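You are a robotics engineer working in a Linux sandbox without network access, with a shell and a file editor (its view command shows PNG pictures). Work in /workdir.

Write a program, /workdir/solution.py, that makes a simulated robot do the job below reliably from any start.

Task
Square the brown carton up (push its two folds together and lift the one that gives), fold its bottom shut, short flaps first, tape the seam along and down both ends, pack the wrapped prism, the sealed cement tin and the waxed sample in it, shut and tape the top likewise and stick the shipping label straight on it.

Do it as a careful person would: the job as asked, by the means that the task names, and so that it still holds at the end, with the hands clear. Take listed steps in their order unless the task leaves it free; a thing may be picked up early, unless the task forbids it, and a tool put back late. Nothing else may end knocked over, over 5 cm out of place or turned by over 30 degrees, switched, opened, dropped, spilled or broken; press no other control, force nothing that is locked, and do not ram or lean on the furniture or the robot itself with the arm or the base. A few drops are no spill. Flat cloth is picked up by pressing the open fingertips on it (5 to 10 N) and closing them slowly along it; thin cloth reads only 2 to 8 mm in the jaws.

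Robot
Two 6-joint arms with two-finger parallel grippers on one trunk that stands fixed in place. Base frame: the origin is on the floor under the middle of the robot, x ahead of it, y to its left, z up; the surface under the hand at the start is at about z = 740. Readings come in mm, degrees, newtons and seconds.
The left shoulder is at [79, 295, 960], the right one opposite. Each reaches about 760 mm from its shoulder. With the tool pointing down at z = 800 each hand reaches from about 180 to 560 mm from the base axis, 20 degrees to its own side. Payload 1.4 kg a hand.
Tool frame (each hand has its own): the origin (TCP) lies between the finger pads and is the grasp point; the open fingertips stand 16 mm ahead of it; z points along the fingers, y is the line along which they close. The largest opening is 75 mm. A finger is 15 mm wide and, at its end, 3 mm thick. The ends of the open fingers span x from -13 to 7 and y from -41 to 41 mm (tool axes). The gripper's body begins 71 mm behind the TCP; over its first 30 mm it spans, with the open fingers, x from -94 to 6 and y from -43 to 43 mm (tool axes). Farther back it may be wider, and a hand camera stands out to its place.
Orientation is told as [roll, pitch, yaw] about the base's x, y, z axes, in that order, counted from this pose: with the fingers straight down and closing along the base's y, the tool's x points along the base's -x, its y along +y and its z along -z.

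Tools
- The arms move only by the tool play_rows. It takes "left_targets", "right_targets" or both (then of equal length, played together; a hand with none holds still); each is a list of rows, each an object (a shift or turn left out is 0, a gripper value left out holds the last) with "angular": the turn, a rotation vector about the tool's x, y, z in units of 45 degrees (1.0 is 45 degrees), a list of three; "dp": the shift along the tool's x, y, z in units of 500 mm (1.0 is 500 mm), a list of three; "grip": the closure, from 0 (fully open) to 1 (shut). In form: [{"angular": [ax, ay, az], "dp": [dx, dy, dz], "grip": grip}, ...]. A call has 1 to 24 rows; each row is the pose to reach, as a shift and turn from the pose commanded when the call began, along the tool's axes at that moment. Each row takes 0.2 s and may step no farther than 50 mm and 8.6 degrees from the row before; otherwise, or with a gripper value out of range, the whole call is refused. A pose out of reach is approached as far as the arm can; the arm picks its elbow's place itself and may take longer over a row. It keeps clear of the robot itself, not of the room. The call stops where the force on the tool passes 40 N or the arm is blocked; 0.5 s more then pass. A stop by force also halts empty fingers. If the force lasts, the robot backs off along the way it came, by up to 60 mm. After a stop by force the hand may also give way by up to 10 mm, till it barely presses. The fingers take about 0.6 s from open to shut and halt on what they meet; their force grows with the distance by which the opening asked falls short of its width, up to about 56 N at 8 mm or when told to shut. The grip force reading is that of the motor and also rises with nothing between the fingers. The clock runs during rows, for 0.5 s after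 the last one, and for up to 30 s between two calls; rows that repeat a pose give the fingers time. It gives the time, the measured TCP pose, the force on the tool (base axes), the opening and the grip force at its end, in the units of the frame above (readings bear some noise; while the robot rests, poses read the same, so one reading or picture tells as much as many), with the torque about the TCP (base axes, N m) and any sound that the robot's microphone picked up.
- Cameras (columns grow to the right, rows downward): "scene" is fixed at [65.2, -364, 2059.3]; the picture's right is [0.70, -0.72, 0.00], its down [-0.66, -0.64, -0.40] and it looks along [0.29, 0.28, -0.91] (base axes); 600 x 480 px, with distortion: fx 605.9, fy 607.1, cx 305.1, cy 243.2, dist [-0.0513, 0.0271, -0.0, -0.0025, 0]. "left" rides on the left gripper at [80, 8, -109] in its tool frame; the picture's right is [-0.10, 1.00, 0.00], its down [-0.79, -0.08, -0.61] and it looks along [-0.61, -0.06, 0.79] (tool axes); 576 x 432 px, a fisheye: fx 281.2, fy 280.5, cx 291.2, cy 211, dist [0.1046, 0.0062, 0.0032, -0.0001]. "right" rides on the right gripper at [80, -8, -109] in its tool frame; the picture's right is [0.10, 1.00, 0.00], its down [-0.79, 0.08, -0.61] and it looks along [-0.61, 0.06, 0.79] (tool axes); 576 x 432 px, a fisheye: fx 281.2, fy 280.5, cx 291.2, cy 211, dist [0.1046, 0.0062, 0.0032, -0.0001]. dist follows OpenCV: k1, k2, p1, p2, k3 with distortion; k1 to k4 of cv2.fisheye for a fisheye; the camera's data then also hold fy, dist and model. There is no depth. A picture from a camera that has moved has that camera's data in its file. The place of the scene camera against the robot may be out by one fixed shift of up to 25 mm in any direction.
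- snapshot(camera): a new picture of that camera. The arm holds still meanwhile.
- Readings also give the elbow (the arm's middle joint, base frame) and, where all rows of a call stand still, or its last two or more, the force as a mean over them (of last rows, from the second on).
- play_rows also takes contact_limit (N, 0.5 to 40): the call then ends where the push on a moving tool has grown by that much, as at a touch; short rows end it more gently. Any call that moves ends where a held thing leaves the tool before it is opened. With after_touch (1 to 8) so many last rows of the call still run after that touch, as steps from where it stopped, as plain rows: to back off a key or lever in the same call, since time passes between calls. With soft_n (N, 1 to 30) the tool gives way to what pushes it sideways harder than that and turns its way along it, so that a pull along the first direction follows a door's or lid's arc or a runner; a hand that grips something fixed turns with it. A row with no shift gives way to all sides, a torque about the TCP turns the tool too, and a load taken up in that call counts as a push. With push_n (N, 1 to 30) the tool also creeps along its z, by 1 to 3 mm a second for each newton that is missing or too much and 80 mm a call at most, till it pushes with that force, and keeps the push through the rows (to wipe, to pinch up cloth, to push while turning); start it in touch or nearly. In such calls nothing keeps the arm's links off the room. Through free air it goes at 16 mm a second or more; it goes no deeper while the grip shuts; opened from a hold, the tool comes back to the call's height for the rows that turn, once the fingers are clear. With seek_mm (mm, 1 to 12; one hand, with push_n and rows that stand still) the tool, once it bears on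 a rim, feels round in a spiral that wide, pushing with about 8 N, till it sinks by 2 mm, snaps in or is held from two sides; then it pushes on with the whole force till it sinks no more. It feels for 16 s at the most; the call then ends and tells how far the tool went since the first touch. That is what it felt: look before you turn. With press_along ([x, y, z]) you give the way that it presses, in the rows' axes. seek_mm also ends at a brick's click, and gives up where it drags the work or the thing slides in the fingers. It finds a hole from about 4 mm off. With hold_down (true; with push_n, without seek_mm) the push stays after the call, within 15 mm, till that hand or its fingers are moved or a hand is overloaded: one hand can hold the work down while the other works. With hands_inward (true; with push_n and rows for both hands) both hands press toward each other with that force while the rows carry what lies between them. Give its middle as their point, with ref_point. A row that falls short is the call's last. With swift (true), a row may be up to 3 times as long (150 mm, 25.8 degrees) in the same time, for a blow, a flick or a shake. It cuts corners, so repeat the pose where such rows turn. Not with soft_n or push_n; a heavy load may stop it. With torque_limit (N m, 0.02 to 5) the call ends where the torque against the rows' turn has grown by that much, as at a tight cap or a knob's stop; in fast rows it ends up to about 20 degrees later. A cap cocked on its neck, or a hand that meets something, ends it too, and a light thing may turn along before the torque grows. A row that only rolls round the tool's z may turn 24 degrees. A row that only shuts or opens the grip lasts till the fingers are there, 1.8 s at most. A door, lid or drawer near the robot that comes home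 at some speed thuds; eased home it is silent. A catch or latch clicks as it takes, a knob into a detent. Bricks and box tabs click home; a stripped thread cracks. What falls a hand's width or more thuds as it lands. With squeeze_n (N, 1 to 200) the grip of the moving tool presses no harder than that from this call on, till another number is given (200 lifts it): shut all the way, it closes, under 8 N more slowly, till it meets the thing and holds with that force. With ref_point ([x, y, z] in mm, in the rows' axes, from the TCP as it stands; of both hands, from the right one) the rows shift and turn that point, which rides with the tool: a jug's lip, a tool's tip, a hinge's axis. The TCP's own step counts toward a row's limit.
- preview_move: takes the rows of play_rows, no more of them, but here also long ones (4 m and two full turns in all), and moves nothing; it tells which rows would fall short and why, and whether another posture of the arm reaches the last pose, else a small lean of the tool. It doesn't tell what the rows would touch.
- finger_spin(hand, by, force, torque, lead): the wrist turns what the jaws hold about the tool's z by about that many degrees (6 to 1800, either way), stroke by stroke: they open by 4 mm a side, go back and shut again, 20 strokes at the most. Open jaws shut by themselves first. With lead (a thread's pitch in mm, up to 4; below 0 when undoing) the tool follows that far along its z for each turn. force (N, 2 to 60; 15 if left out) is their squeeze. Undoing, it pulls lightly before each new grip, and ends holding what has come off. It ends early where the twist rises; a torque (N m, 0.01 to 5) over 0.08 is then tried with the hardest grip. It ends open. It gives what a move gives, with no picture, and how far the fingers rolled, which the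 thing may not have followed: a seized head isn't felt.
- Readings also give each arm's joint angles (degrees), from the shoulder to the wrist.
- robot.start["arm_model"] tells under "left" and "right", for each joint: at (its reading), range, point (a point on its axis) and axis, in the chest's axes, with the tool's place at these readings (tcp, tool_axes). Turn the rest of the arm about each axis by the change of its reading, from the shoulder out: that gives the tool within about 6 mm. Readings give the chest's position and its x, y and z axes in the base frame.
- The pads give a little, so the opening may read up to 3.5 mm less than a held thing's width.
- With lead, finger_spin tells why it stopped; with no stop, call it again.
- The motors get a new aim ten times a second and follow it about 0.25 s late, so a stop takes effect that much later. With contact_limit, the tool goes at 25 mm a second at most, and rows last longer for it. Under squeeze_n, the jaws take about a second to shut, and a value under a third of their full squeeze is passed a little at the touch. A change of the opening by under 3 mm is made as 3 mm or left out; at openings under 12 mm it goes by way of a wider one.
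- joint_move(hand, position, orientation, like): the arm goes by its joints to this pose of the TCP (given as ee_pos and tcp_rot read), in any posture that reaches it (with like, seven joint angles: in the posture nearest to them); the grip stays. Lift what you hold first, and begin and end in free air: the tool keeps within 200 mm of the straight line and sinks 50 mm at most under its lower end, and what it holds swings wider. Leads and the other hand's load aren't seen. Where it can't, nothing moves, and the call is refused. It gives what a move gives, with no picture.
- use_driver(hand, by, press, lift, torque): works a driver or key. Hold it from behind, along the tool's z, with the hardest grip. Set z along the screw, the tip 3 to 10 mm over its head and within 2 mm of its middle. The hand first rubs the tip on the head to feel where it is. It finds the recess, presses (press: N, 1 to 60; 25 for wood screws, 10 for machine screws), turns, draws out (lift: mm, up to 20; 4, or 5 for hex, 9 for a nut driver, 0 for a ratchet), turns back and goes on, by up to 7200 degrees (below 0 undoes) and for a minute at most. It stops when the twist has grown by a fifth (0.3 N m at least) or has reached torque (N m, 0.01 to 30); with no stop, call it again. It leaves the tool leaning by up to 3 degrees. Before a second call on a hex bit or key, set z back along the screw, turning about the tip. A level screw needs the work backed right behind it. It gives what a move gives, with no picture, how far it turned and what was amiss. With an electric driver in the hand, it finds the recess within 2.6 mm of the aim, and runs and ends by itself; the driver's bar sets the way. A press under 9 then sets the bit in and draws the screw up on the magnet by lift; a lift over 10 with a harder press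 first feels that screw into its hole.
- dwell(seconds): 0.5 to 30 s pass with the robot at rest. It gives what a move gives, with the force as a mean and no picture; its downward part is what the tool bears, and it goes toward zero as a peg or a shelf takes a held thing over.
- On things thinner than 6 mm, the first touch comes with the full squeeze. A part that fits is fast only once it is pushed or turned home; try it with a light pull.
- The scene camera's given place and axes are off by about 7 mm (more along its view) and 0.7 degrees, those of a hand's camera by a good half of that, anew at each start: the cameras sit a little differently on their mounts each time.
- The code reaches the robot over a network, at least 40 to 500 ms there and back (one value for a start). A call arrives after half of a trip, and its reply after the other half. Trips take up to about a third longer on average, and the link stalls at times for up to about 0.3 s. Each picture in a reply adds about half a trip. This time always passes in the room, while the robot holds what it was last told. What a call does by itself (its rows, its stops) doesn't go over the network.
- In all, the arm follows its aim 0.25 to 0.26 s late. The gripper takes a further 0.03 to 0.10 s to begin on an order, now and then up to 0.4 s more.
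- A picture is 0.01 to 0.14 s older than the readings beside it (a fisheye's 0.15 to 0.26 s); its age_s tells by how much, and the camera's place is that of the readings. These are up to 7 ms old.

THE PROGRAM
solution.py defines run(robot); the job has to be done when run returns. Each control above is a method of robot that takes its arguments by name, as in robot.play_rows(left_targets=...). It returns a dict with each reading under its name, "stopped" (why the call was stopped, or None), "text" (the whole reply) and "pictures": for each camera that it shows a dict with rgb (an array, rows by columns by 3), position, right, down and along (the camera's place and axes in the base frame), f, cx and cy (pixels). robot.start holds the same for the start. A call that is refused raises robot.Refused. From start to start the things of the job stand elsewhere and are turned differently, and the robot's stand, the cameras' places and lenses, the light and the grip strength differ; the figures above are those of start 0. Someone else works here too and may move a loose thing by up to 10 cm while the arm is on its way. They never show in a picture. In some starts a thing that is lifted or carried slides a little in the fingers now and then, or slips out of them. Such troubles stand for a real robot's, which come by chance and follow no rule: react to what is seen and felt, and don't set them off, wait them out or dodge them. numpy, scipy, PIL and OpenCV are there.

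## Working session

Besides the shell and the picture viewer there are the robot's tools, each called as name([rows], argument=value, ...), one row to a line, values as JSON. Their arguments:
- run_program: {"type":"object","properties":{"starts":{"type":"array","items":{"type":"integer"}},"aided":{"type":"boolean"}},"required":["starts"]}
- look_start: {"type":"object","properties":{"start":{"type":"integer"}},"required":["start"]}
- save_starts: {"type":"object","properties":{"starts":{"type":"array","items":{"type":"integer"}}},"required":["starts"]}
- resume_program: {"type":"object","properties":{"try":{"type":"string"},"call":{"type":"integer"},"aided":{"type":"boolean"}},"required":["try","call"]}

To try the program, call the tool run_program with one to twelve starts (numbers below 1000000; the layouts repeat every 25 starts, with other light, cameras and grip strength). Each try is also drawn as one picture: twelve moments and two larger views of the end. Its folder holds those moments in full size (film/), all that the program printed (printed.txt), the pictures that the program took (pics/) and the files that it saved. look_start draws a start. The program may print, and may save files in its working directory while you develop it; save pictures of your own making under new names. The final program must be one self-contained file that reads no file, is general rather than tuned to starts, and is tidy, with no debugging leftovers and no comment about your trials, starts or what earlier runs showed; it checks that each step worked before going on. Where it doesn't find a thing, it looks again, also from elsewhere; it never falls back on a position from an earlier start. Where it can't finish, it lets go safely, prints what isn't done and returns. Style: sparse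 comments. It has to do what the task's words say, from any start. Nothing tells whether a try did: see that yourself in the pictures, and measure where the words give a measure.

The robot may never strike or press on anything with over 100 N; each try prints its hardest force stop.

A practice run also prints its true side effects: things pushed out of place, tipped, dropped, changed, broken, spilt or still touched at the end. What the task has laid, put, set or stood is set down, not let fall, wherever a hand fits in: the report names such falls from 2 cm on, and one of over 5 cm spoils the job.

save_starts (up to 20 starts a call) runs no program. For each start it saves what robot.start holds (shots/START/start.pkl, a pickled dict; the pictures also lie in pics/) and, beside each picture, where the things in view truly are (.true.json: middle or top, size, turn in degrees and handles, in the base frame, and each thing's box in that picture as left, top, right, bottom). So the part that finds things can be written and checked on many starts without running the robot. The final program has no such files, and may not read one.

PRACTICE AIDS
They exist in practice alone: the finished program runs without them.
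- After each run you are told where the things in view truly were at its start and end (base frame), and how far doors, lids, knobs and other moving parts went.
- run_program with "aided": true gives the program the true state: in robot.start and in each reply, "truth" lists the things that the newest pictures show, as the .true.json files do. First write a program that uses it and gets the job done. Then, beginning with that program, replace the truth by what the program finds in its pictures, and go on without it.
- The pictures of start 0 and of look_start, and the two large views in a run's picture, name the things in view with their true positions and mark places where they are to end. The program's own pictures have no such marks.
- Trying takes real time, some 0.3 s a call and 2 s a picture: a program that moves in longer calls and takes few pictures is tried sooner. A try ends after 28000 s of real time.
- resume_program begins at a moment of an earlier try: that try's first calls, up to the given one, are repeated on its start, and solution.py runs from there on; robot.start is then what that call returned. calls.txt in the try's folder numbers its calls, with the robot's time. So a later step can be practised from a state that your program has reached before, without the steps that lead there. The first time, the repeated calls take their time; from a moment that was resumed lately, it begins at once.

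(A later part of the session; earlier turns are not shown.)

View /workdir/runs/155_start146/film/11_1114s.png

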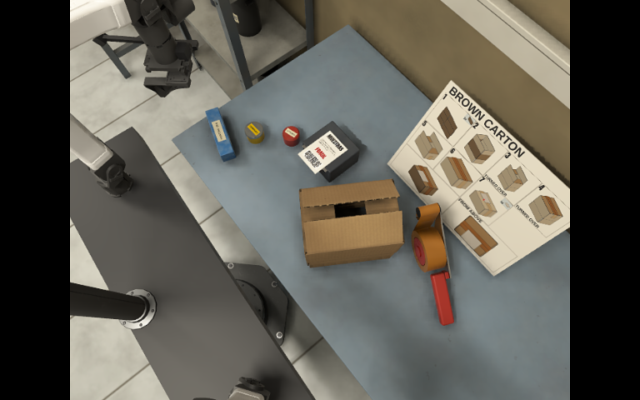

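```bash
cd /workdir && grep -n "^@\|closer" runs/155_start146/log.txt | head -12; ls runs/155_start146/pics | grep png | tr '\n' ' ' | cut -c1-900; python3 - <<'E'
from PIL import Image
import glob
fs=[f for f in sorted(glob.glob('runs/155_start146/pics/*_right.png')) if 370<=int(f.split('/')[-1][:3])<=392]
print(fs)
ims=[Image.open(f) for f in fs[:4]]
W=Image.new('RGB',(576*2,432*2))
for i,m in enumerate(ims): W.paste(m,(576*(i%2),432*(i//2)))
W.save('v/a.png')
E
cat src/57_move.py; grep -n "def track" -A75 src/50_sight.py
```

```text
2:@ at 326
3:@ lies (391 -573 13) 1 true ('482 -536 769', 13.0, '394 -573 769') #328
19:@ drop 497 -364 996 [-0.4 -0.8  0.5]
24:   gun closer (559 -394 58) 1
25:@ at 378
26:@ lies (559 -394 58) 1 true ('584 -325 789', 67.0, '547 -411 772') #380
35:   gun closer (559 -401 -124) -1
36:@ at 399
37:@ lies (559 -401 -124) -1 true ('584 -325 789', 67.0, '547 -411 772') #401
43:   gun closer (568 -381 63) -1
44:@ at 416
45:@ lies (568 -381 63) -1 true ('584 -325 789', 67.0, '547 -411 772') #418
366_right.png 367_scene.png 368_right.png 370_scene.png 371_right.png 378_scene.png 379_right.png 382_scene.png 383_right.png 389_scene.png 390_left.png 401_scene.png 411_scene.png 412_left.png 413_right.png 415_right.png 416_scene.png 418_right.png 419_scene.png 420_right.png 423_scene.png 424_right.png 429_scene.png 430_left.png 431_right.png 433_right.png 434_scene.png 436_right.png 437_scene.png 439_right.png 440_scene.png 441_right.png 443_scene.png 444_right.png 449_scene.png 450_left.png 451_right.png 453_right.png 454_scene.png 456_right.png 457_scene.png 458_right.png 460_scene.png 461_right.png 466_scene.png 467_left.png 468_right.png 470_right.png 471_scene.png 473_right.png 474_scene.png 476_right.png 477_scene.png 478_right.png 480_scene.png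 481_right.png 486_scene.png 487_left.png 488_right.png 490_right.png 491_scene.png 493_right.png 494_scene.png 497_right.png 498_scene.
['runs/155_start146/pics/371_right.png', 'runs/155_start146/pics/379_right.png', 'runs/155_start146/pics/383_right.png']


PALM = np.array([(x, 0, -71, 0) for x in range(-94, 7, 10)], float)
LYING_PLACE = vec(450, -90)
PACKING_PLACE = {"left": (415, 45, -105), "right": (440, -310, -90)}


def footing(rig, thing, T, spare=(), fee=5):
    """The cost of a place for a thing: near the table's edge or near other things. Those to spare can be moved off."""
    lowest = moved(T, wire(thing.boxes))
    overhang = -min(rig.inland(p) for p in lowest[lowest[:, 2] < TABLE + 5][::2])
    brink = max(0, (62 if thing is rig.carton else 42) - rig.inland(apply(T, thing.middle)))
    if brink > 12 and T is not thing.T:
        return math.inf
    cost = 2 * brink + max(0, overhang) / 6 * (thing is not rig.gun)
    for other in rig.loose(thing):
        wanted = 40 if other in rig.items else 30
        least = min(thing.distance(thing.T, other) - 3, 14)
        way = [blend(thing.T, T, t) for t in (0.25, 0.5, 0.75) if thing not in rig.items]
        apart = thing.distance(T, other)
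        if other in spare:
            cost += fee * (apart < wanted or any(thing.distance(P, other) < least for P in way))
        elif apart < least or any(thing.distance(P, other) < least for P in way):
            return math.inf
        else:
            cost += max(0, wanted - apart) / 3
    return cost


def find_place(at, usuals, spread, ground, cost, most=120):
    """The best place near the usual ones (x, y, heading), and its cost. `ground` is quick to reckon, `cost` is slow."""
    def total(steps):
        T = at(*(steps * spread))
        fee = ((steps - centres) ** 2).sum(1).min() / 2 + ground(T)
        return (fee + cost(T), T) if fee < best[0] else NO_PLAN

    centres, best, tried, since = np.divide(usuals, spread), NO_PLAN, [vec(999, 999, 999)], 0
    heap = sorted((np.dot(steps, steps) / 2, False, tuple(centre + steps)) for centre in centres for steps in itertools.product(range(-7, 8), repeat=3))
    while heap and heap[0][0] < best[0] and len(tried) < most and since < 6 + best[0]:
        fee, grounded_yet, steps = heapq.heappop(heap)
        if np.abs(np.subtract(tried, steps)).sum(1).min() < 1.5:
            continue
        if not grounded_yet:
            heapq.heappush(heap, (fee + ground(at(*np.multiply(steps, spread))), True, steps))
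            continue
        tried.append(vec(*steps))
        found = total(tried[-1])
        if found[0] < best[0]:
            best, start = found, tried[-1]
        since += best is not NO_PLAN
    for step in [size * way for size in (0.7, -0.7, 0.35, -0.35) for way in np.eye(3)] if best is not NO_PLAN else []:
        found = total(start + step)
        if found[0] < best[0]:
            best, start = found, start + step
    return best


def position(rig, cost, usuals, mover, enough):
    """Brings the carton to where the next step costs little. mover(rig, goal, things) gives a cost and the move."""
    carton, fixed, spread = rig.carton, rig.things(rig.carton, *rig.items), (18, 28, 8)

    def ground(T):
        return footing(rig, carton, T, rig.items)

    def moving(T):
        return mover(rig, T, fixed)[0] / 2

    def halfway(goal):
        way = find_place(carton.at, [(*goal[:2, 3], heading(goal))], spread, ground, moving, 400)
        if carton.T[2, 2] < 0.9 and way[0] > 60:
            facing = wrap(170 - atan2d(carton.T[1, 2], carton.T[0, 2]))
            way = cheapest([way, find_place(lambda *x: nudged(carton.T, x), [(*(LYING_PLACE - carton.T[:2, 3]), facing)], spread, ground,
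                                            lambda T: total_of(lambda: moving(T), lambda: min(30, standing_up(rig, carton, T, goal, fixed)[0])), 400)])
        require(min(way[0], here) < math.inf, "the carton is out of reach")
        return way[1]

    for patience in (6, 15, 25, 35, 45, 55, 65, 999):
        standing = carton.T[2, 2] > 0.9
        here = ground(carton.T) + cost(rig, carton.T, fixed) if standing else math.inf
        log("position", cost.__name__, where(carton.T), "here", round(min(here, 999)))  # dev
        if here < enough + patience:
            return
        there, goal = find_place(carton.at, usuals, spread, ground, lambda T: total_of(lambda: cost(rig, T, fixed), lambda: min(moving(T), 25)))
        log("   goal", goal is not None and where(goal), round(min(there, 999)))  # dev
        if goal is None or here < ground(goal) + cost(rig, goal, fixed) + patience:
            break
        enough = ground(goal) + cost(rig, goal, fixed)
        if moving(goal) > 25:
            goal = halfway(goal)
            if goal is None:
                return
            log("   via", where(goal))  # dev
        make_room(rig, [blend(carton.T, goal, t) for t in np.linspace(0, 1, 6)])
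        move = mover(rig, goal, rig.things(carton))[1]
        require(move, "the carton cannot be moved")
        rig.guesses = [goal]
        move()
        carton.T, rig.guesses = goal, [carton.T]
        rig.review()
    require(here < math.inf, "no place for the carton is in reach")


def total_of(*costs):
    """The sum of costs that are reckoned only while it is finite."""
    total = 0.0
    for cost in costs:
        total += cost() if total < math.inf else 0
    return total


def from_above(T):
    return [shifted(T, UP * 65), T]


def hold_for(rig, hand, thing, grasps, *places, things=None):
    """The best of the grasps for taking or setting the thing at each of the places."""
    options = [(cost + abs(rig.arm[hand].solve(places[0] @ grasp)[0][5]) / 60, sum((from_above(T @ grasp) for T in places), []), grasp)
               for cost, grasp in grasps]
    return choose(rig, hand, options, things or rig.things(thing), min(75, thing.width + 22), least=4)


def take(rig, hand, thing, grasp):
    arm, opening = rig.arm[hand], min(75, thing.width + 26)
    rig.park(rig.other(hand).hand)
    rig.travel(hand, from_above(thing.T @ grasp)[0], rig.things(), opening=opening, rest=2)
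    P = rig.sight(hand, thing) @ grasp
    rig.go(hand, shifted(P, UP * 45), mm=12)
    rig.trim(hand)
    rig.go(hand, P, mm=10)
    rig.grip(hand, 0)
    log("   took", thing.name, arm.opening)  # dev
    require(thing.fills(arm.opening), f"the {thing.name} is not in the jaws")
    arm.hold(thing, grasp)
    thing.loose, thing.handled = False, True


def set_down(rig, hand, T):
    """Lowers the held thing from just above its place and lets go."""
    arm = rig.arm[hand]
    thing, P = arm.held, T @ arm.grasp
    rig.go(hand, P, mm=9, deg=4, rest=2)
    arm.hold(None)
    thing.T, thing.loose = T, True
    rig.grip(hand, min(75, thing.width + 26))
    rig.go(hand, from_above(P)[0], mm=15)


def bring_over(rig, hand, T):
    arm = rig.arm[hand]
    rig.travel(hand, from_above(T @ arm.grasp)[0], rig.things(), speed=0.7)
    rig.trim(hand)


def draw(rig, thing, cost):
    """Draws a thing toward a place of lower cost, with a fingertip pressed on its top."""
    def total(pull):
        return total_of(lambda: sum(footing(rig, thing, shifted(thing.T, pull * t)) for t in (0.2, 0.6, 1)) / 3, lambda: cost(shifted(thing.T, pull)))

    dice, press = rig.dice(), 6 + 1.5 * thing.weight
    pull = min((rz(turn) @ (far, 0, 0) for turn in range(0, 360, 20) for far in (40, 80, 130)), key=total)
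    crown = apply(thing.T, thing.crown * (1, 1, thing.T[2, 2]))
    tips = [tip_on(crown - unit(pull) * 6, leaning(dice, -UP, 45), -UP) for _ in range(600)]
    options = [(30 * (1 + T[2, 2]), [shifted(T, UP * 30), T, shifted(T, pull)], T) for T in tips]
    _, T, hand = min((choose(rig, h, options, rig.things(thing), 0) + (h,) for h in HANDS if not rig.arm[h].held), key=lambda plan: plan[0])
    require(T is not None and total(pull) < math.inf, f"the {thing.name} is out of reach")
    rig.park(rig.other(hand).hand)
    rig.travel(hand, shifted(T, UP * 30), rig.things(), opening=0)
    rig.watch(hand)
    rig.trim(hand)
    rig.go(hand, T, mm=7)
    steps = [(0, k / 3, 0) for k in (1, 2, 3)] + [(t, 1, 1) for t in np.linspace(0, 1, 16)] + [(1, k / 2, 0) for k in (2, 1, 0)]
    rig.run({hand: [shifted(T, pull * t) for t, _, _ in steps]},
            push={hand: [unit(pull) * 0.35 * (press + thing.weight) * ahead - UP * press * down for _, down, ahead in steps]})
    rig.go(hand, shifted(T, pull + UP * 40), mm=15)
    thing.T, before = shifted(thing.T, pull), thing.T
    rig.find(thing, rig.overview(), before)
    log("drawn", thing.name, where(before), where(thing.T))  # dev


def loosen(rig, item):
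    """Draws an item that lies too far off, or too near to other things, to where it can be taken."""
    def cost(T):
        taking = min(hold_for(rig, h, item, item.grasps(), T)[0] for h in HANDS)
        return min(taking, 60 + min(norm((T[:3, 3] - arm_base(h))[:2]) for h in HANDS) / 5)

    for _ in range(3):
        if cost(item.T) > 90:
            draw(rig, item, cost)


def item_mover(rig, item, T, things):
    return min((hold_for(rig, h, item, item.grasps(), item.T, T, things=things) + (h,) for h in HANDS), key=lambda plan: plan[0])


def item_place(rig, item, cost, spare=()):
    """The best place on the table that an item can be brought to, if need be once those to spare have been moved."""
    things = rig.things(item, *spare)
    usuals = [(*spot, heading(item.T)) for spot in ((430, 280), (470, -60), (420, -450))]
    return find_place(item.at, usuals, (26, 32, 16), lambda T: footing(rig, item, T, spare),
                      lambda T: total_of(lambda: cost(T), lambda: item_mover(rig, item, T, things)[0]), 600)


def shift_item(rig, item, goal):
    require(goal is not None, f"no room for the {item.name}")
    _, grasp, hand = item_mover(rig, item, goal, rig.things(item))
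    require(grasp is not None, f"the {item.name} is out of reach")
    log("shift", item.name, hand, where(item.T), "to", where(goal), round(_))  # dev
    take(rig, hand, item, grasp)
    rig.go(hand, from_above(rig.arm[hand].goal)[0], mm=12)
    bring_over(rig, hand, goal)
    set_down(rig, hand, goal)
    rig.find(item, rig.overview())


def make_room(rig, track, *zones, but=None):
    """Moves the items out of the carton's track and out of the zones, at best to where they are handy for the packing."""
    bodies = [body for T in track for body in rig.carton.body(T)]
    bay = Box(on_table(*PACKING_PLACE[rig.packer]), -HALF * 1.1, HALF * 1.1)

    def cost(item, T):
        balls = moved(T, item.balls)
        if room(balls, bodies + list(zones)) < 32:
            return math.inf
        picking = hold_for(rig, "left", item, item.grasps(item.tilts, [0]), T, things=rig.things(rig.carton, item) + bodies[-1:])[0]
        crowding = sum(max(0, far - room(balls, near)) / mm for near, far, mm in ((bodies, 130, 8), ([bay], 60, 5), (rig.gun.body(), 110, 10)))
        return crowding + min(12, picking) + max(0, 100 - T[1, 3]) / 10

    def misplaced(item):
        apart = [room(moved(item.T, item.balls), [body]) for body in bodies]
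        return apart[-1] < min(25, apart[0] - 3) or min(apart) < min(14, apart[0] - 3) or room(moved(item.T, item.balls), zones) < 0

    waiting = [item for item in rig.items if item.loose and item is not but and misplaced(item)]
    while waiting:
        item = min(waiting, key=lambda item: min(hold_for(rig, h, item, item.grasps(), item.T)[0] for h in HANDS) - 12 * bool(item.period))
        loosen(rig, item)
        shift_item(rig, item, item_place(rig, item, functools.partial(cost, item))[1])
        waiting.remove(item)


def bearing(carton, hand):
    """Where a fingertip can bear on the carton at best and at worst, and its force, in the carton's frame."""
    up = carton.T[2, :3]
    if isinstance(carton, Blank):
        return *np.array({"left": ((-60, 0, 6), (0, -105, 7)), "right": ((200, 0, 13), (120, -105, 13))}[hand]), -UP * 13
    if up[2] > 0.9:
        return vec(SIDE[hand] * 92, 0, LID), vec(SIDE[hand] * 75, -60, LID), -UP * (9.5 + carton.weight / 2)
    out = min((np.cross(up, UP), np.cross(UP, up)), key=lambda side: SIDE[hand] * carton.T[1, :3] @ side)
    return (out + 0.3 * up) * HALF, (out + 0.7 * up) * HALF, -out * 5


def dragging(rig, goal, things):
    """Slides the carton with a fingertip of each hand: on its top if it is flat or shut, against its sides if it lies."""
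    carton, start, dice = rig.carton, rig.carton.T, rig.dice()
    spin, bearings = heading(goal @ inv(start)), {h: bearing(carton, h) for h in HANDS}

    def press(h, t):
        return rz(spin * t) @ start[:3, :3] @ bearings[h][2]

    def hold(h, spot, R, t, off=0.0):
        inward = unit(press(h, t))
        return tip_on(apply(blend(start, goal, t), spot) - inward * off, rz(spin * t) @ R, inward)

    def options(h):
        (best, worst, _), inward = bearings[h], unit(press(h, 0))
        for _ in range(700 if isinstance(carton, Blank) else 200):
            spot, R = best + (worst - best) * dice.random(3), leaning(dice, unit(inward - 0.7 * UP), 42)
            way = functools.partial(hold, h, spot, R)
            if R[:, 2] @ inward > 0.55:
                yield norm(spot - best) / 15 + 8 * (1 - R[:, 2] @ inward), itertools.starmap(way, ((0, 30), (0, 0), (0.5, 0), (1, 0), (1, 30))), way

    def play(steps, rest=1):
        """Steps are (time along the way, distance off, share of the press, share of the pull). Gives how far the fingertips lag."""
        def pull(h, t):
            return unit((ways[h](t + 0.01) - ways[h](t))[:3, 3]) * 0.3 * (carton.weight / 2 - press(h, t)[2]) + extra[h]

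        rig.run({h: [ways[h](t, off) for t, off, _, _ in steps] for h in HANDS}, rest=rest,
                push={h: [pull(h, t) * ahead + press(h, t) * firm for t, _, firm, ahead in steps] for h in HANDS})
        return {h: (apply(arm.goal, TIP) - apply(arm.now, TIP) + FLEX * pull(h, steps[-1][0]) * steps[-1][3]) * (1, 1, 0) for h, arm in rig.arm.items()}

    def move():
        for h in HANDS:
            rig.travel(h, ways[h](0, 30), rig.things(), opening=0)
        rig.watch(*HANDS)
        n = 2 + int(max(gap(ways[h](0), ways[h](1))[0] for h in HANDS) / 10)
        landed = play([(0, z, 0, 0) for z in (20, 12, 6, 2, 0)] + [(0, 0, 0.5, 0), (0, 0, 1, 0)], 2)
        for part in np.array_split(np.linspace(0, 1, n), 1 + n // 6) + [[1]] * 4:
            lags = play([(t, 0, 1, 1) for t in part])
            if part[-1] == 1 and max(norm(lags[h] - landed[h]) for h in HANDS) < 2.5:
                break
            extra.update({h: limited(extra[h] + 0.8 * arm.force_for(lags[h] - landed[h]), 6) for h, arm in rig.arm.items()})
        log("   dragged", *[f"{ints(lags[h] - landed[h])} {extra[h]}" for h in HANDS])  # dev
        play([(1, 0, 1, 0.5), (1, 0, 1, 0), (1, 0, 0.5, 0), (1, 0, 0, 0), (1, 12, 0, 0), (1, 30, 0, 0)])

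    extra = dict.fromkeys(HANDS, np.zeros(3))
    cost, ways = choose_pair(rig, options, things)
    return cost, ways and move


def pinch(B, side, along, slant, flip, angle=0.0, back=0.0, radius=63):
    """Pose of a hand that pinches an upper flap so far along its edge; at a slant of 90 it comes from that end."""
    F, edge = flap_frame(B, 1, SIDES[side], min(angle, 76)), flap_frame(B, 1, SIDES[side], angle)
    R = edge[:3, :3] @ axes((0, -sind(slant), -cosd(slant)), y=(flip, 0, 0))
    return place(apply(F, (0, along, radius)), R, (-3, 0, back))


def take_flap(rig, hand, *poses):
    """Brings the open jaws round a flap at the first pose and shuts them at the last."""
    arm = rig.arm[hand]
    rig.travel(hand, poses[0] @ pose((0, 0, -45)), rig.things(), opening=38 if len(poses) == 1 else 50)
    rig.watch(hand)
    rig.trim(hand, within=5)
    rig.go(hand, *poses, mm=10)
    if len(poses) > 1: trace(rig, "raised"); rig.look(hand)  # dev
    rig.grip(hand, 0)
    require(1.2 < arm.opening < 6, "the flap is not in the jaws")
    arm.hold(rig.carton)


def leave_flap(rig, hand):
    arm = rig.arm[hand]
    arm.hold(None)
    rig.run({hand: [arm.goal @ pose((0, 0, -back)) for back in (0, 0, 0, 10, 25, 45)]}, {hand: 32})


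def sliding(B, goal, at, weight):
    """The wrench, about the point `at`, that makes a carton of this weight slide from B to the goal."""
    feet = apply(B, [(x, y, 0) for x in (-70, 70) for y in (-45, 45)])
    ways = apply(goal @ inv(B), feet) - feet
    forces = ways / (np.linalg.norm(ways, axis=1)[:, None] + 1e-6) * 0.45 * weight / 4
    return np.r_[forces.sum(0), 0, 0, np.cross(feet - at, forces)[:, 2].sum() / 1000]


def pinches(carton, side, track):
    """Options for holding a flap along the carton's track."""
    rest = [[carton_body(T, carton.bottom, HEIGHT / 2)] + [p for k, p in enumerate(flap_plates(T, 1, carton.upper, 30)) if k != side] for T in track]
    spots = list(itertools.product((-50, 0, 50) if side > 1 else (0,), range(-60, 61, 15)))
    if carton.upper[side] > 20:
        spots += [(end * 100, end * slant) for end in (1, -1) for slant in range(45, 106, 10)]
    for (along, slant), flip in itertools.product(spots, (1, -1)):
        grasp = pinch(pose(), side, along, slant, flip, carton.upper[side])
        if room(moved(grasp, PALM), [flap_plates(pose(), 1, carton.upper)[side]]) < 8:
            continue
        poses = [(T @ grasp, near) for T, near in zip(track, rest)]
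        yield abs(slant) / 15 + abs(along) / 30 + 6 * (side < 2), poses + [(poses[-1][0] @ pose((0, 0, -45)), rest[-1])], grasp


def carrying(rig, goal, things):
    """Slides the carton by an upper flap or, if it lies with its flaps out of reach, by its sides."""
    carton, start = rig.carton, rig.carton.T
    if start[2, 2] < 0.9 < goal[2, 2]:
        return standing_up(rig, carton, start, goal, things)

    def move():
        take_flap(rig, hand, start @ grasp)
        way = [start] + between(start, goal, 8, 3)
        forces = [sliding(a, b, (a @ grasp)[:3, 3], carton.weight) for a, b in zip(way, way[1:])]
        rig.run({hand: [T @ grasp for T in way + [goal] * 2]}, push={hand: [forces[0] / 2, *forces, forces[-1], np.zeros(6)]}, rest=2)
        leave_flap(rig, hand)

    options = [(cost, [poses[0][0] @ pose((0, 0, -45))] + poses, grasp) for side in range(2 * (carton.upper != OPEN), 4)
               for cost, poses, grasp in pinches(carton, side, [blend(start, goal, t) for t in (0, 0.33, 0.67, 1)])]
    cost, grasp, hand = min((choose(rig, h, options, things, 36) + (h,) for h in HANDS), key=lambda plan: plan[0])
    if grasp is None:
        return dragging(rig, goal, things) if start[2, 2] < 0.9 else NO_PLAN
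    return cost, move


def standing_up(rig, carton, start, goal, things):
    """Stands the lying carton up by a flap. Where the wrist cannot lie level, the open jaws first raise the flap."""
    highest = max(range(4), key=lambda side: start[2, :3] @ SIDES[side])
    heel, axis = apply(start, -SIDES[highest] * HALF - UP * carton.bottom), np.cross(start[:3, 2], UP)

    def raised(angle):
        return turned(start, rotvec(axis * angle), heel)

    def track(rise, t, up):
        return shifted(grounded(blend(raised(rise), goal, t), carton.bottom), UP * up * (25 + 10 * sind(180 * t)))

    def raising(rise, grasp, count):
        return [pose((raised(a) @ grasp)[:3, 3], (raised(rise) @ grasp)[:3, :3]) for a in np.linspace(0, rise, count if rise else 1)]

    def options():
        for rise, side in [(0, side) for side in range(4)] + [(20, highest), (35, highest)]:
            way = [track(rise, t, 0 < t < 1) for t in (0, 0.25, 0.5, 0.75, 1)]
            tight = min(room(moved(T, wire(carton.boxes)), things) for T in way)
            if tight > -8:
                for cost, poses, grasp in pinches(carton, side, way):
                    first = raising(rise, grasp, 1)[0]
                    yield cost + rise / 8 + max(0, 28 - tight, 43 - 4 * tight), [first @ pose((0, 0, -45)), first] + poses, (rise, grasp)

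    def move():
        rise, grasp = way
        log("   stand", hand, rise, ints(grasp[:3, 3]), grasp[:3, 2], round(cost))  # dev
        take_flap(rig, hand, *raising(rise, grasp, 8))
        steps = ([(0, k / 4) for k in range(1, 5)] + [(t, 1) for t in np.linspace(0, 1, len(between(raised(rise), goal, 12, 4)))]
                 + [(1, k / 6) for k in range(6, -1, -1)])
        poses = [track(rise, *step) for step in steps]
        loads = [min(1, 2 * up) * carton.weight * np.r_[UP, np.cross(UP, T[:3, :3] @ grasp[:3, 3]) / 1000] for T, (_, up) in zip(poses, steps)]
        rig.run({hand: [T @ grasp for T in poses]}, push={hand: loads}, rest=2)
        trace(rig, "stood")  # dev
        leave_flap(rig, hand)

    ways = list(options())
    cost, way, hand = min((choose(rig, h, ways, things, 40) + (h,) for h in HANDS), key=lambda plan: plan[0])
    return cost, way and move
207:def track(thing, views, T):
208-    """Like refine, for a thing that may have been shifted."""
209-    near = refine(thing, views, T)
210-    if near[0] > 0.66:
211-        return near
212-    far = refine(thing, views, sweep(thing, views, T, 130, 45)[1])
213-    return far if far[0] > near[0] + 0.05 else near
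214-
215-
216-def likeliest(found):
217-    return max([(0.0, None), *found], key=lambda f: f[0])
218-
219-
220-def corner_of(blank, views):
221-    """How far the lying carton stands open, where it lay or else nearby."""
222-    def fit(corner, T):
223-        x, _, agreed = fit_outline(lambda x: placed(blank.solids(corner and max(6, corner + x[3])), nudged(T, x)), vec(10, 10, 4, 8), views)
224-        return agreed + 0.06 * (corner == 0), corner and max(6, corner + x[3])
225-
226-    for reach in (0, 150):
227-        score, corner = max(fit(a, sweep(Blank(a), views, blank.T, reach, 45)[1] if reach else blank.T) for a in (0, 20, 40, 55, 70, 85))
228-        if score > 0.6:
229-            return corner
230-    return blank.corner
231-
232-
233-def discover(thing, stance, views, table, others):
234-    """Like refine, for a thing that may lie anywhere on the table."""
235-    corners = apply(stance, np.vstack(next(iter(thing.looks.values()))))
236-    size, middle = np.ptp(corners, axis=0), (corners.min(0) + corners.max(0)) / 2
237-    grid, hint = level_map(views, thing.hint, middle[2], others)
238-    on_top = cv2.fillConvexPoly(np.zeros(hint.shape, np.uint8), ((table[:, 0] - grid[0, 0, :2]) / 5)[:, ::-1].astype(np.int32), 1)
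239-    hint, found = cv2.GaussianBlur(hint * on_top, (0, 0), size[:2].min() / 15), []
240-    for _ in range(5):
241-        seed = grid[np.unravel_index(hint.argmax(), hint.shape)]
242-        if hint.max() > 0.04:
243-            T = place(seed, rz(-90), middle) @ stance
244-            best = sorted(views, key=lambda v: -shows(thing, [v], T) - 0.2 * (not v.fisheye))
245-            found.append(sweep(thing, best[:2], T, 20 + size.max() / 4, thing.period / 2))
246-        hint *= np.linalg.norm(grid - seed, axis=-1) > 30 + size.max() / 3
247-    return likeliest(refine(thing, views, T) for _, T in sorted(found, key=lambda f: -f[0])[:3])
```

View /workdir/v/a.png

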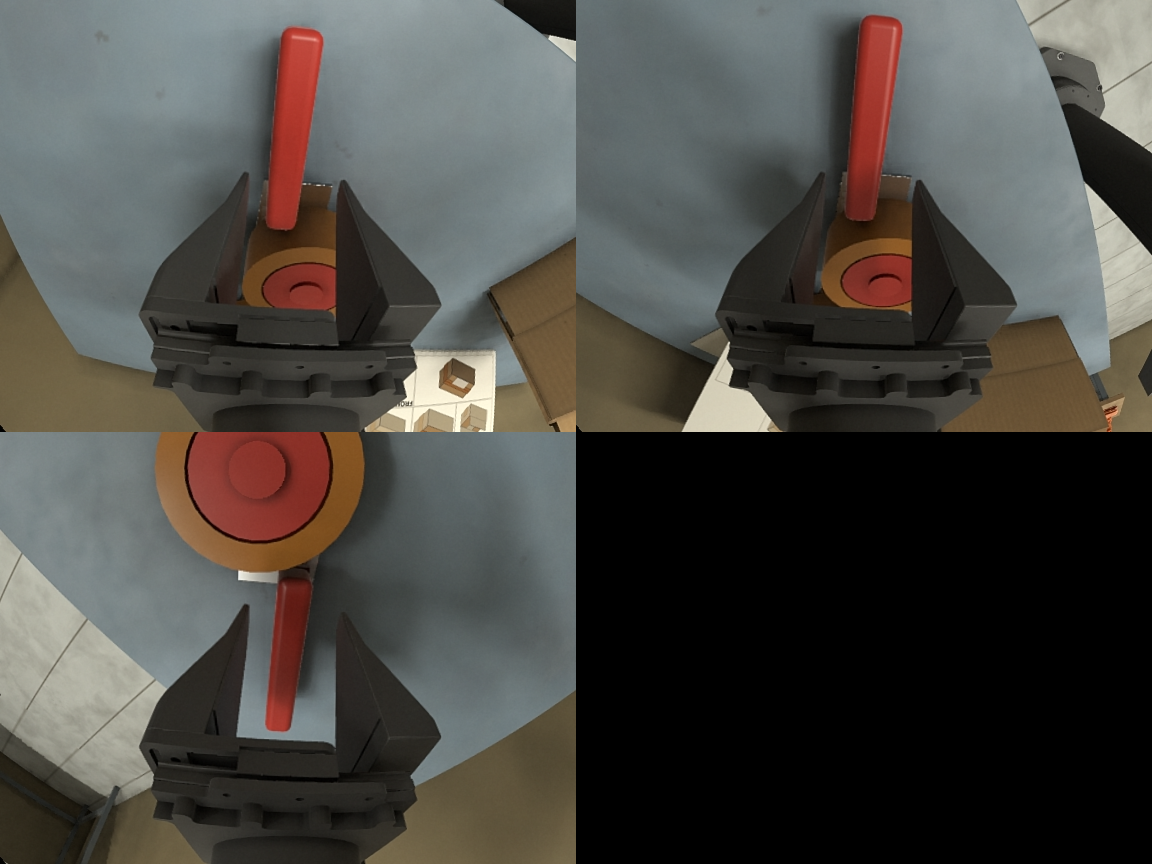

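```bash
cd /workdir && cat dev.py | head -70; cat exp/gunsee.py; sed -n 100,206p src/50_sight.py; sed -n 1,30p runs/155_start146/log.txt
```

```text
import pickle,json,glob,os,sys,time
DEV={}
def log(*a): print(*a)
def dev_reply(*a): pass
dev_view=dev_reach=dev_moved=dev_found=trace=dev_reply
for _f in sorted(glob.glob('/workdir/src/[1-8]*.py')): exec(compile(open(_f).read(),_f,'exec'))
exec(open('/workdir/exp/common.py').read())
from PIL import Image
np.set_printoptions(precision=1,suppress=True,linewidth=200)
def load_view(png):
    d=json.load(open(png[:-4]+'.json')); d['rgb']=np.array(Image.open(png).convert('RGB')); return View(d)
def start_truth(s):
    T={}
    for c in ['scene','left','right']:
        for t in json.load(open(f'/workdir/shots/{s}/pics/000_{c}.true.json'))['things']: T[t['name']]=t
    return T
def tile(ims,cols,out):
    h=max(i.shape[0] for i in ims); w=max(i.shape[1] for i in ims)
    M=np.zeros((h*((len(ims)+cols-1)//cols),w*cols,3),np.uint8)
    for k,i in enumerate(ims): M[(k//cols)*h:(k//cols)*h+i.shape[0],(k%cols)*w:(k%cols)*w+i.shape[1]]=i
    Image.fromarray(M).save(out)
class FakeRobot:
    Refused=RuntimeError
    def __init__(s,n): s.start=pickle.load(open(f'/workdir/shots/{n}/start.pkl','rb'))
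def load_views(run):
    out=[]
    if os.path.exists(f'/workdir/runs/{run}/views.z'):
        D=pickle.loads(zlib.decompress(open(f'/workdir/runs/{run}/views.z','rb').read())); F=sorted((f for f in glob.glob(f'/workdir/runs/{run}/pics/*.png')),key=lambda f:int(os.path.basename(f).split('_')[0]))[-len(D):]
        for d,f in zip(D,F):
            v=Lazy.__new__(Lazy); v.__dict__.update(d); v.file=f; v.clear=v.clear.astype(np.float32)/255; assert v.camera in f; out.append(v)
        return out
    for d in pickle.load(open(f'/workdir/runs/{run}/views.pkl','rb')):
        v=View.__new__(View); v.__dict__.update(d); out.append(v)
    return out
def gaze(v,target,width,size=420,up=(0,0,1),marks=()):
    """undistorted look at target, `width` mm wide"""
    o=v.T[:3,3]; a=unit(np.asarray(target,float)-o); r=unit(np.cross(a,up)); d=np.cross(a,r)
    s=(np.arange(size)/size-.5)*width; P=np.asarray(target,float)+s[None,:,None]*r+s[:,None,None]*d
    im=cv2.remap(v.rgb,v.project(P).astype(np.float32),None,cv2.INTER_CUBIC)
    for m in marks:
        w=m-o; w=w*((np.asarray(target)-o)@a)/(w@a); cv2.circle(im,(int((w@r/width+.5)*size),int((w@d/width+.5)*size)),1,(0,255,0),-1)
    return im
def bright(im,g=0.7): return (255*(im/255.)**g).astype(np.uint8)
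def last_run(): return sorted(os.listdir('/workdir/runs'),key=lambda r:int(r.split('_')[0]))[-1]
def prep(V,rig=None,tints=None):
    """gives old stored views their masks and tints"""
    rig=rig or Rig(FakeRobot(20))
    for v in V:
        v.shares={}
        if not hasattr(v,'clear'):
            T=v.T; B={h:a.bulk(v.joints[h],v.openings[h]).balls for h,a in rig.arm.items()}
            if v.camera!='scene': B[v.camera]=moved(T@inv(rig.arm[v.camera].at(v.joints[v.camera])@v.mount),B[v.camera])
            v.hide(np.vstack(list(B.values())))
    tints=tints or {c:table_tone([v for v in V if v.camera==c][:6]) for c in {v.camera for v in V}}
    for v in V: v.tints=tints
    return V
def draw_edges(v,looks,reach=5,im=None,k=2):
    im=cv2.resize(v.rgb,None,fx=k,fy=k) if im is None else im
    for c,S in looks.items():
        w,n=silhouette(S,v.T[:3,3],8)
        if not len(w): continue
        p=w@np.vstack(S); sh,good,out=edges(v,c,p,n,reach)
        for q,s,g in zip(v.project(p),sh,good): cv2.circle(im,tuple(int(x) for x in np.clip((q+.5)*k,-9,9999)),1,(0,255,0) if g else (255,0,0) if s else (0,0,255),-1)
    return im
class Lazy(View):
    def rgb(s): return np.array(Image.open(s.file).convert('RGB'))
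def rig_of(v):
    rig=Cell(FakeRobot(20)); thaw(rig,v.state); return rig

exec(open('/workdir/dev.py').read())
class Old(Gun): looks={'red':Gun.looks['red']}
rows={}
for run in():
    for v in load_views(run)[20::3]:
        t=v.truth.get('red tape gun')
        if not t or abs(t['centre'][2]-769)>1: continue
        P=true_pose(Gun(),v.truth)
        if shows(Gun(),[v],P)<.35: continue
        r=[]
        for g in(Old(),Gun()):
            s,T=refine(g,[v],P); r+=[s,*gap(T,P)]
        rows.setdefault(v.camera+(' near' if norm(v.T[:3,3]-P[:3,3])<260 else ''),[]).append(r)
np.set_printoptions(precision=2)
for k,r in rows.items(): print(k,len(r),'old/new score,mm,deg: p10',np.percentile(r,10,0),'med',np.median(r,0),'p90',np.percentile(r,90,0))
R='runs/152_start155/pics/'
table=np.array([[(150,-950)],[(1000,-950)],[(1000,500)],[(150,500)]],np.float32)
for n in(264,311,313,368,370,422,424,487,501,515):
    v=load_view(R+f'{n}_right.png'); v.camera='right'; v.T=v.told; v.hide(NOTHING); v.tints={'right':table_tone([v])}
    print(n,[(round(s,2),T is not None and where(T)) for S in Gun().stances() for s,T in[discover(Gun(),S,[v],table,[])]])
        edge, pick = edge.astype(int), np.eye(len(corners))
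        weights.append(pick[a[edge]] * (1 - t[:, None]) + pick[b[edge]] * t[:, None])
        normals.append(cones[-1][edge])
    weights, normals = np.vstack([np.zeros((0, len(corners))), *weights]), np.vstack([np.zeros((0, 3)), *normals])
    free = np.ones(len(weights), bool)
    for cone, off in itertools.product(cones, (0.3, 5)):
        free &= ((weights @ corners + off * normals) @ cone.T).max(1) > 0
    return weights[free], normals[free]


def edges(view, colour, points, normals, reach):
    """Searches so far (mm) along the normals for where a colour ends: which points show, which have an edge, and how far out."""
    pixel = max(0.6, norm(points.mean(0) - view.T[:3, 3]) / view.f[0])
    steps = np.arange(-6 - round(2 * reach / pixel), 7 + round(2 * reach / pixel)) * pixel / 2
    lines = view.project(points[:, None] + normals[:, None] * steps[:, None])
    own, clear = view.sample(lines, share(view, colour)), view.sample(lines, view.clear) > 0.9
    fits = clear[:, :-12] & clear[:, 12:] & (np.maximum(own[:, :-12], own[:, 3:-9]) > 0.65) & (own[:, 12:] < 0.4)
    slope = (own[:, 4:-8] - own[:, 8:-4]) * fits
    peak = np.abs(np.arange(slope.shape[1]) - slope.argmax(1)[:, None]) <= 3
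    weight = np.maximum(slope, 0) ** 2 * peak + 1e-12
    return clear[:, len(steps) // 2], slope.max(1) > 0.15, weight @ steps[6:-6] / weight.sum(1)


def traced(looks, views, reach, step=8.0):
    """For each view and colour: the outline's weights, the edges found, their normals, and how many points show."""
    for view, (colour, solids) in itertools.product(views, looks.items()):
        weights, normals = silhouette(solids, view.T[:3, 3], step)
        if len(weights):
            points = weights @ np.vstack(solids)
            shown, good, out = edges(view, colour, points, normals, reach)
            yield view, colour, weights[good], (points + normals * out[:, None])[good], normals[good], (shown | good).sum()


def nudged(T, x):
    return pose(T[:3, 3] + (x[0], x[1], 0), rz(x[2]) @ T[:3, :3])


def robust_fit(misfit, x, scale, weight, rounds=2):
    """Gauss-Newton steps on Cauchy-weighted misfits, with a unit prior on x. Also gives the doubt that is left."""
    for _ in range(rounds):
        r = misfit(x)
        J = np.column_stack([(misfit(x + d * 1e-3) - r) / 1e-3 for d in np.eye(len(x))])
        step = np.zeros(len(x))
        for _ in range(6):
            w = weight ** 2 / (1 + ((r + J @ step) / scale) ** 2)
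            spread = np.linalg.inv(J.T @ (J * w[:, None]) + np.eye(len(x)))
            step = -spread @ (J.T @ (w * r) + x)
        x = x + step
    return x, np.sqrt(np.diag(spread))


def fit_outline(shape, doubt, views, reaches=(12, 8, 5, 4)):
    """Fits the numbers that shape() takes to the pictures. Also gives their doubt and the share of the outline that agrees."""
    def misfit(x):
        corners = {colour: np.vstack(solids) for colour, solids in shape(x * doubt).items()}
        return np.concatenate([[0]] + [((w @ corners[colour] - p) * n).sum(1) for _, colour, w, p, n, _ in found])

    x = np.zeros(len(doubt))
    for reach in reaches:
        found = list(traced(shape(x * doubt), views, reach))
        x, left = robust_fit(misfit, x, reach / 2.5, 0.25, 1)
    return x * doubt, left * doubt, (np.abs(misfit(x)) < 3.5).sum() / (4 + sum(f[-1] for f in found))


def agreement(looks, views, shifts, depth):
    """How well the outline agrees with the pictures after each of the shifts."""
    total, count = np.zeros(len(shifts)), 1
    for view, (colour, solids) in itertools.product(views, looks.items()):
        weights, normals = silhouette(solids, view.T[:3, 3], np.ptp(np.vstack(solids), axis=0).max() / 12)
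        if len(weights):
            inner, outer = (view.project(weights @ np.vstack(solids) + side * depth * normals + shifts[:, None]) for side in (-1, 1))
            own = share(view, colour)
            value = view.sample(inner, own) * (1 - view.sample(outer, own)) * view.sample(outer, view.clear) - view.sample(inner, share(view, "table"))
            total += (value * view.sample(inner, view.clear)).sum(1)
            count += len(weights)
    return total / count


def sweep(thing, views, T, reach, turn):
    """The best pose on a coarse grid round T."""
    corners = np.vstack(sum(thing.looks.values(), []))
    size, middle = np.ptp(corners, axis=0), (corners.min(0) + corners.max(0)) / 2
    step = 12.0 if size[1] > 125 else 7.0
    line = np.arange(-(reach // step), reach // step + 1) * step
    shifts = np.array([(x, y, 0) for x in line for y in line if math.hypot(x, y) <= reach])
    turns = np.linspace(-turn, turn, 1 + 2 * math.ceil(turn * size.max() / step / 130)) if thing.period else [0]
    best = (-math.inf, T)
    for P in (turned(T, rz(a), apply(T, middle)) for a in turns):
        values = agreement(thing.outline(P), views, shifts, 0.75 * step)
        if values.max() > best[0]:
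            best = (values.max(), shifted(P, shifts[values.argmax()]))
    return best


def shows(thing, views, T, colour=None):
    """The largest share of one of a thing's main parts that one of the views shows, in this colour if one is given."""
    parts = [apply(T, np.vstack([corners.mean(0) + (corners - corners.mean(0)) * k for k in (0.15, 0.35, 0.55, 0.75)]))
             for corners in next(iter(thing.looks.values()))[:thing.main_parts]]
    return max(v.sample(v.project(points), v.clear * (share(v, colour) if colour else 1)).mean() for v in views for points in parts)


def refine(thing, views, T, within=4):
    """How well the pictures fit the thing near T (0 where they do not place it within so many mm), and its pose."""
    x, doubt, agreed = fit_outline(lambda x: thing.outline(nudged(T, x)), vec(12, 12, 6 if thing.period else 0.01), views)
    return agreed * (doubt[:2].max() < within and shows(thing, views, nudged(T, x), thing.hint) > 0.1), nudged(T, x)


== 5 taping the bottom #326 t0 cpu0 th 90 - - - -/- - - -
@ at 326
@ lies (391 -573 13) 1 true ('482 -536 769', 13.0, '394 -573 769') #328
position taping_cost (463 -126 -30) here 21
gun (391 -573 13) 999 to (393 -574 48) 4
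    own 331 tape gun 0.77 (395 -575 13) err 0 -2 0 0
   took tape gun 21.8
    own 343 tape gun 0.82 (395 -574 48) err 3 -3 0 0
   took tape gun 21.8
   follow -2 -1 -1 [0.2 0.1 0.1]
   follow -2 -1 -1 [ 0.6  0.2 -0. ]
   follow -8 0 -9 [1.3 0.2 0.5]
   follow -8 0 -13 [1.6 0.3 1.6]
   follow -8 0 -18 [1.5 0.6 3.5]
   follow -8 -1 -11 [1.5 0.7 3.6]
   follow -8 -1 -5 [2.3 0.7 3.2]
   follow -9 -1 -7 [2.8 0.7 2.7]
   pin -1 -7 #361 th 89 off 1 2 0 rot 0 0 0 90 90 90 90/- 1 0 -
@ drop 497 -364 996 [-0.4 -0.8  0.5]
TROUBLE 364 DROPPED ['tape', 'run_seam', 'travel']
    saw 373 tape gun 0.43 (550 -413 53) err ?
    saw 376 tape gun 0.46 (550 -412 57) err 0 -3 -5 -10
    saw 376 tape gun 0.53 (559 -394 58) err 20 -4 -3 -9
   gun closer (559 -394 58) 1
@ at 378
@ lies (559 -394 58) 1 true ('584 -325 789', 67.0, '547 -411 772') #380
position taping_cost (463 -127 -30) here 25
gun (559 -394 58) 20 to (393 -574 48) 9
    own 384 tape gun 0.00 (563 -389 55) err 26 -6 -3 -12
TROUBLE 384 the tape gun is not where it was ['tape', 'ready_gun', 'move_gun', 'take', 'sight']
```

```bash
cd /workdir && cat src/10_geom.py | sed -n 20,175p; cat src/45_choice.py; cat src/80_job.py
```

```text
JOINT_HIGH = np.array([173.0, 118, 175, 88, 178, 118])
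UPPER_ARM, FOREARM, FORE_BEND = 264.0, math.hypot(245, 60), math.degrees(math.atan2(60, 245))
WRIST_LINK = 74.0
TCP_FROM_WRIST = np.array([44.0, 0.0, 166.3])


def vec(*a):
    return np.array(a, float)


def unit(v):
    v = np.asarray(v, float)
    return v / np.linalg.norm(v)


def norm(v):
    return float(np.linalg.norm(v))


def limited(v, most):
    return v * min(1, most / (norm(v) + 1e-9))


def sind(a):
    return math.sin(math.radians(a))


def cosd(a):
    return math.cos(math.radians(a))


def atan2d(y, x):
    return math.degrees(math.atan2(y, x))


def wrap(a, period=360.0):
    return (a + period / 2) % period - period / 2


def rx(a):
    c, s = cosd(a), sind(a)
    return np.array([[1, 0, 0], [0, c, -s], [0, s, c]])


def ry(a):
    c, s = cosd(a), sind(a)
    return np.array([[c, 0, s], [0, 1, 0], [-s, 0, c]])


def rz(a):
    c, s = cosd(a), sind(a)
    return np.array([[c, -s, 0], [s, c, 0], [0, 0, 1]])


def rotvec(r):
    return cv2.Rodrigues(np.radians(np.asarray(r, float)))[0]


def rotlog(R):
    return Rotation.from_matrix(R).as_rotvec(degrees=True)


def pose(p=(0, 0, 0), R=None):
    T = np.eye(4)
    T[:3, 3] = p
    if R is not None:
        T[:3, :3] = R
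    return T


def inv(T):
    return pose(-T[:3, :3].T @ T[:3, 3], T[:3, :3].T)


def apply(T, pts):
    return np.asarray(pts, float) @ T[:3, :3].T + T[:3, 3]


def shifted(T, d):
    return pose(T[:3, 3] + d, T[:3, :3])


def turned(T, R, about):
    about = np.asarray(about, float)
    return pose(about + R @ (T[:3, 3] - about), R @ T[:3, :3])


def axes(z, x=None, y=None):
    """Rotation whose z is given and whose x (or y) lies nearest to the given one."""
    z = unit(z)
    if x is None:
        x = np.cross(y, z)
    x = unit(np.asarray(x, float) - z * np.dot(x, z))
    return np.column_stack([x, np.cross(z, x), z])


def place(point, R, at=(0, 0, 0)):
    """Pose with axes R that brings its own point `at` to `point`."""
    return pose(np.asarray(point, float) - R @ np.asarray(at, float), R)


def blend(A, B, t):
    R = A[:3, :3] @ rotvec(t * rotlog(A[:3, :3].T @ B[:3, :3]))
    return pose(A[:3, 3] + t * (B[:3, 3] - A[:3, 3]), R)


def gap(A, B):
    return norm(A[:3, 3] - B[:3, 3]), norm(rotlog(A[:3, :3].T @ B[:3, :3]))


def arm_base(hand):
    return vec(60, -300 * SIDE[hand], 960)


def arm_chain(hand, q):
    """Shoulder, elbow, wrist pitch point, wrist centre and the TCP's pose."""
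    s = SIDE[hand]
    Y = rz(s * q[0])
    shoulder = arm_base(hand) + Y @ vec(20, 0, 0)
    elbow = shoulder + Y @ ry(q[1]) @ vec(0, 0, UPPER_ARM)
    pitch = elbow + Y @ ry(q[1] + q[2] - 90) @ vec(245, 0, 60)
    P = Y @ ry(q[1] + q[2] + q[3] - 90)
    wrist = pitch + P[:, 0] * WRIST_LINK
    R = P @ rz(-s * (q[4] - 90)) @ rx(s * q[5]) @ LEVEL_AXES
    return shoulder, elbow, pitch, wrist, pose(wrist + R @ TCP_FROM_WRIST, R)


def fk(hand, q):
    return arm_chain(hand, q)[4]


def ik(hand, T):
    """Joint angles for a pose, and the degrees to spare at the nearest limit (below 0: out of reach)."""
    s = SIDE[hand]
    R = T[:3, :3]
    w = T[:3, 3] - R @ TCP_FROM_WRIST - arm_base(hand)
    yaw = atan2d(w[1], w[0])
    M = rz(-yaw) @ R @ LEVEL_AXES.T
    swing = math.degrees(math.asin(max(-1.0, min(1.0, M[1, 0]))))
    pitch = wrap(atan2d(-M[2, 0], M[0, 0]) - 45) + 45
    roll = atan2d(-M[1, 2], M[1, 1])
    r = math.hypot(w[0], w[1]) - 20 - WRIST_LINK * cosd(pitch)
    z = w[2] + WRIST_LINK * sind(pitch)
    d = math.hypot(r, z)
    c = (d * d - UPPER_ARM ** 2 - FOREARM ** 2) / (2 * UPPER_ARM * FOREARM)
    bend = math.degrees(math.acos(max(-1.0, min(1.0, c))))
    lean = atan2d(r, z) - atan2d(FOREARM * sind(bend), UPPER_ARM + FOREARM * cosd(bend))
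    elbow = bend + FORE_BEND
    q = vec(s * yaw, lean, elbow, pitch + 90 - lean - elbow, 90 - s * swing, s * roll)
    spare = min((q - JOINT_LOW).min(), (JOINT_HIGH - q).min())
    if c > 1:
        spare = min(spare, UPPER_ARM + FOREARM - d - 1)
    return q, spare


def read_pose(reply, hand):


NO_PLAN = (math.inf, None)


def cheapest(plans):
    return min([NO_PLAN, *plans], key=lambda plan: plan[0])


def strain(q, spare):
    """How awkward a posture is: near a limit, stretched out, or with the wrist's axes in line."""
    return max(0, 10 - spare) ** 2 / 4 + max(0, 62 - q[2]) ** 2 / 40 + max(0, abs(q[4] - 90) - 58) ** 2 / 20


def rank(rig, hand, options, things, opening, count=1, clear=15.0, least=2.0):
    """The best of the options (cost, poses, value). A pose may come with things of its own, which it may touch."""
    arm, ranked = rig.arm[hand], []
    for cost, poses, value in options:
        joints, steps, worst = [], [], 0.0
        for step in poses:
            steps.append(step if isinstance(step, tuple) else (step, []))
            q, spare = arm.solve(steps[-1][0])
            if spare < 2 or (joints and np.abs(q - joints[-1]).max() > 75):
                break
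            joints.append(q)
            worst = max(worst, strain(q, spare))
        else:
            ranked.append((cost + worst, len(ranked), joints, steps, value))
    best = []
    for cost, _, joints, steps, value in sorted(ranked):
        if len(best) == count and cost >= best[-1][0]:
            break
        tight = clear
        for q, (T, touched) in zip(joints, steps):
            balls = arm.balls(q, opening)
            relief = np.maximum(0, clear + 2 - 0.13 * np.linalg.norm((balls[:, :3] - apply(T, TIP)) @ T[:3, ::2], axis=1))
            tight = min(tight, room(balls, list(things) + TRUNK), room(balls - np.outer(relief, (0, 0, 0, 1)), touched + [TABLE_TOP]))
            if tight < least or not rig.unfolded(hand, q):
                break
        else:
            best = sorted(best + [(cost + (clear - tight) ** 2 / 4, value, joints)], key=lambda b: b[0])[:count]
    return best


def choose(rig, hand, options, things, opening, **margins):
    return (rank(rig, hand, options, things, opening, **margins) or [NO_PLAN])[0][:2]


def choose_pair(rig, options, things, openings=(0, 0)):
    """The best options for both hands at once: they have to keep clear of each other, too."""
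    found, best = [], NO_PLAN
    for h, opening in zip(HANDS, openings):
        found.append([(cost, value, [rig.arm[h].bulk(q, opening) for q in joints])
                      for cost, value, joints in rank(rig, h, options(h), things, opening, 8)])
        if not found[-1]:
            return best
    for a in found[0]:
        for b in found[1]:
            if a[0] + b[0] < best[0]:
                tight = min(room(one.balls, [other]) for one, other in zip(a[2], b[2]))
                cost = a[0] + b[0] + max(0, 25 - tight) ** 2 / 20
                if tight > 0 and cost < best[0]:
                    best = (cost, {"left": a[1], "right": b[1]})
    return best


def tip_on(point, R, toward, opening=0.0):
    """Pose whose fingertips' middle lies over `point`, their foremost corner in the plane there."""
    lead = np.abs(toward @ R[:, :2]) @ (8, opening / 2 + 3)
    return place(point - toward * lead, R, TIP)


def leaning(rng, direction, most, least=0.0):
    """A random tool orientation within so many degrees of a direction."""
    slant = math.sqrt(rng.uniform(least ** 2, most ** 2))
    return axes(direction, x=(0.3, 0.5, 0.7)) @ rz(rng.uniform(0, 360)) @ ry(slant) @ rz(rng.uniform(0, 360))


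def search(rng, cost, start, spread, tries):
    """A random descent on cost(x), which gives (cost, value)."""
    x, best = np.array(start, float), cost(np.array(start, float))
    for k in range(tries):
        y = x + rng.normal(0, spread) * (1 - 0.8 * k / tries) * (rng.random(len(x)) < 0.7)
        found = cost(y)
        if found[0] < best[0]:
            x, best = y, found
    return best


STEPS = [("measuring the arms", Cell.calibrate), ("finding the things", Cell.survey), ("squaring the carton", square),
         ("folding the short bottom flaps", fold_short), ("folding the long bottom flaps", fold_long), ("taping the bottom", tape),
         ("turning the carton over", tip_over), ("packing the prism", lambda rig: pack(rig, 0)),
         ("packing the tin", lambda rig: pack(rig, 1)), ("packing the sample", lambda rig: pack(rig, 2)),
         ("folding the short top flaps", fold_short), ("folding the long top flaps", fold_long),
         ("taping the top", tape), ("sticking the label on", label), ("putting the tape gun back", return_gun),
         ("taking the hands clear", Cell.park)]


def withdraw(rig, hand):
    """Takes a hand out of the work. What it carries goes back on the table, but for the label, which would stick there."""
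    arm = rig.arm[hand]
    thing = arm.held
    if thing is rig.label:
        arm.hold(thing, thing.grasp)
    elif thing and (arm.grasp is None or abs(arm.opening - thing.width) > 0.7 * thing.width):
        thing.loose = True
        arm.hold(None)
    if not arm.held:
        rig.grip(hand, min(75, arm.opening + 14))
    way = [arm.goal @ pose((0, 0, 0 if arm.held else -35))]
    while len(way) < 12 and room(arm.balls(arm.solve(way[-1])[0]), rig.things()) < 15 and arm.solve(shifted(way[-1], UP * 20))[1] > 0:
        way.append(shifted(way[-1], UP * 20))
    if room(arm.balls(), rig.things()) < 15:
        rig.go(hand, *way, mm=12)
    rig.resync(hand)
    if arm.held and thing is not rig.label:
        bring_over(rig, hand, thing.T)
        set_down(rig, hand, thing.T)


def let_go(rig):
    for h in HANDS:
        rig.resync(h)
    rig.run({h: [arm.q] for h, arm in rig.arm.items()})
    for h in HANDS:
        withdraw(rig, h)
    rig.park()


def attempt(rig, step):
    """Does a step, and after a setback looks at everything anew and tries again."""
    for again in range(9):
        try:
            if again:
                let_go(rig)
                if rig.gun.home is not None:
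                    rig.survey()
            step(rig)
            return True
        except (Trouble, rig.robot.Refused) as trouble:
            print("setback:", trouble)
            dev_trouble(rig, trouble)  # dev
            rig.setbacks += 1
    return False


def run(robot):
    rig = Cell(robot)
    for k, (_, step) in enumerate(STEPS):
        if not attempt(rig, step):
            attempt(rig, let_go)
            print("not done:", ", ".join(name for name, _ in STEPS[k:]))
            return
    print("done")
```

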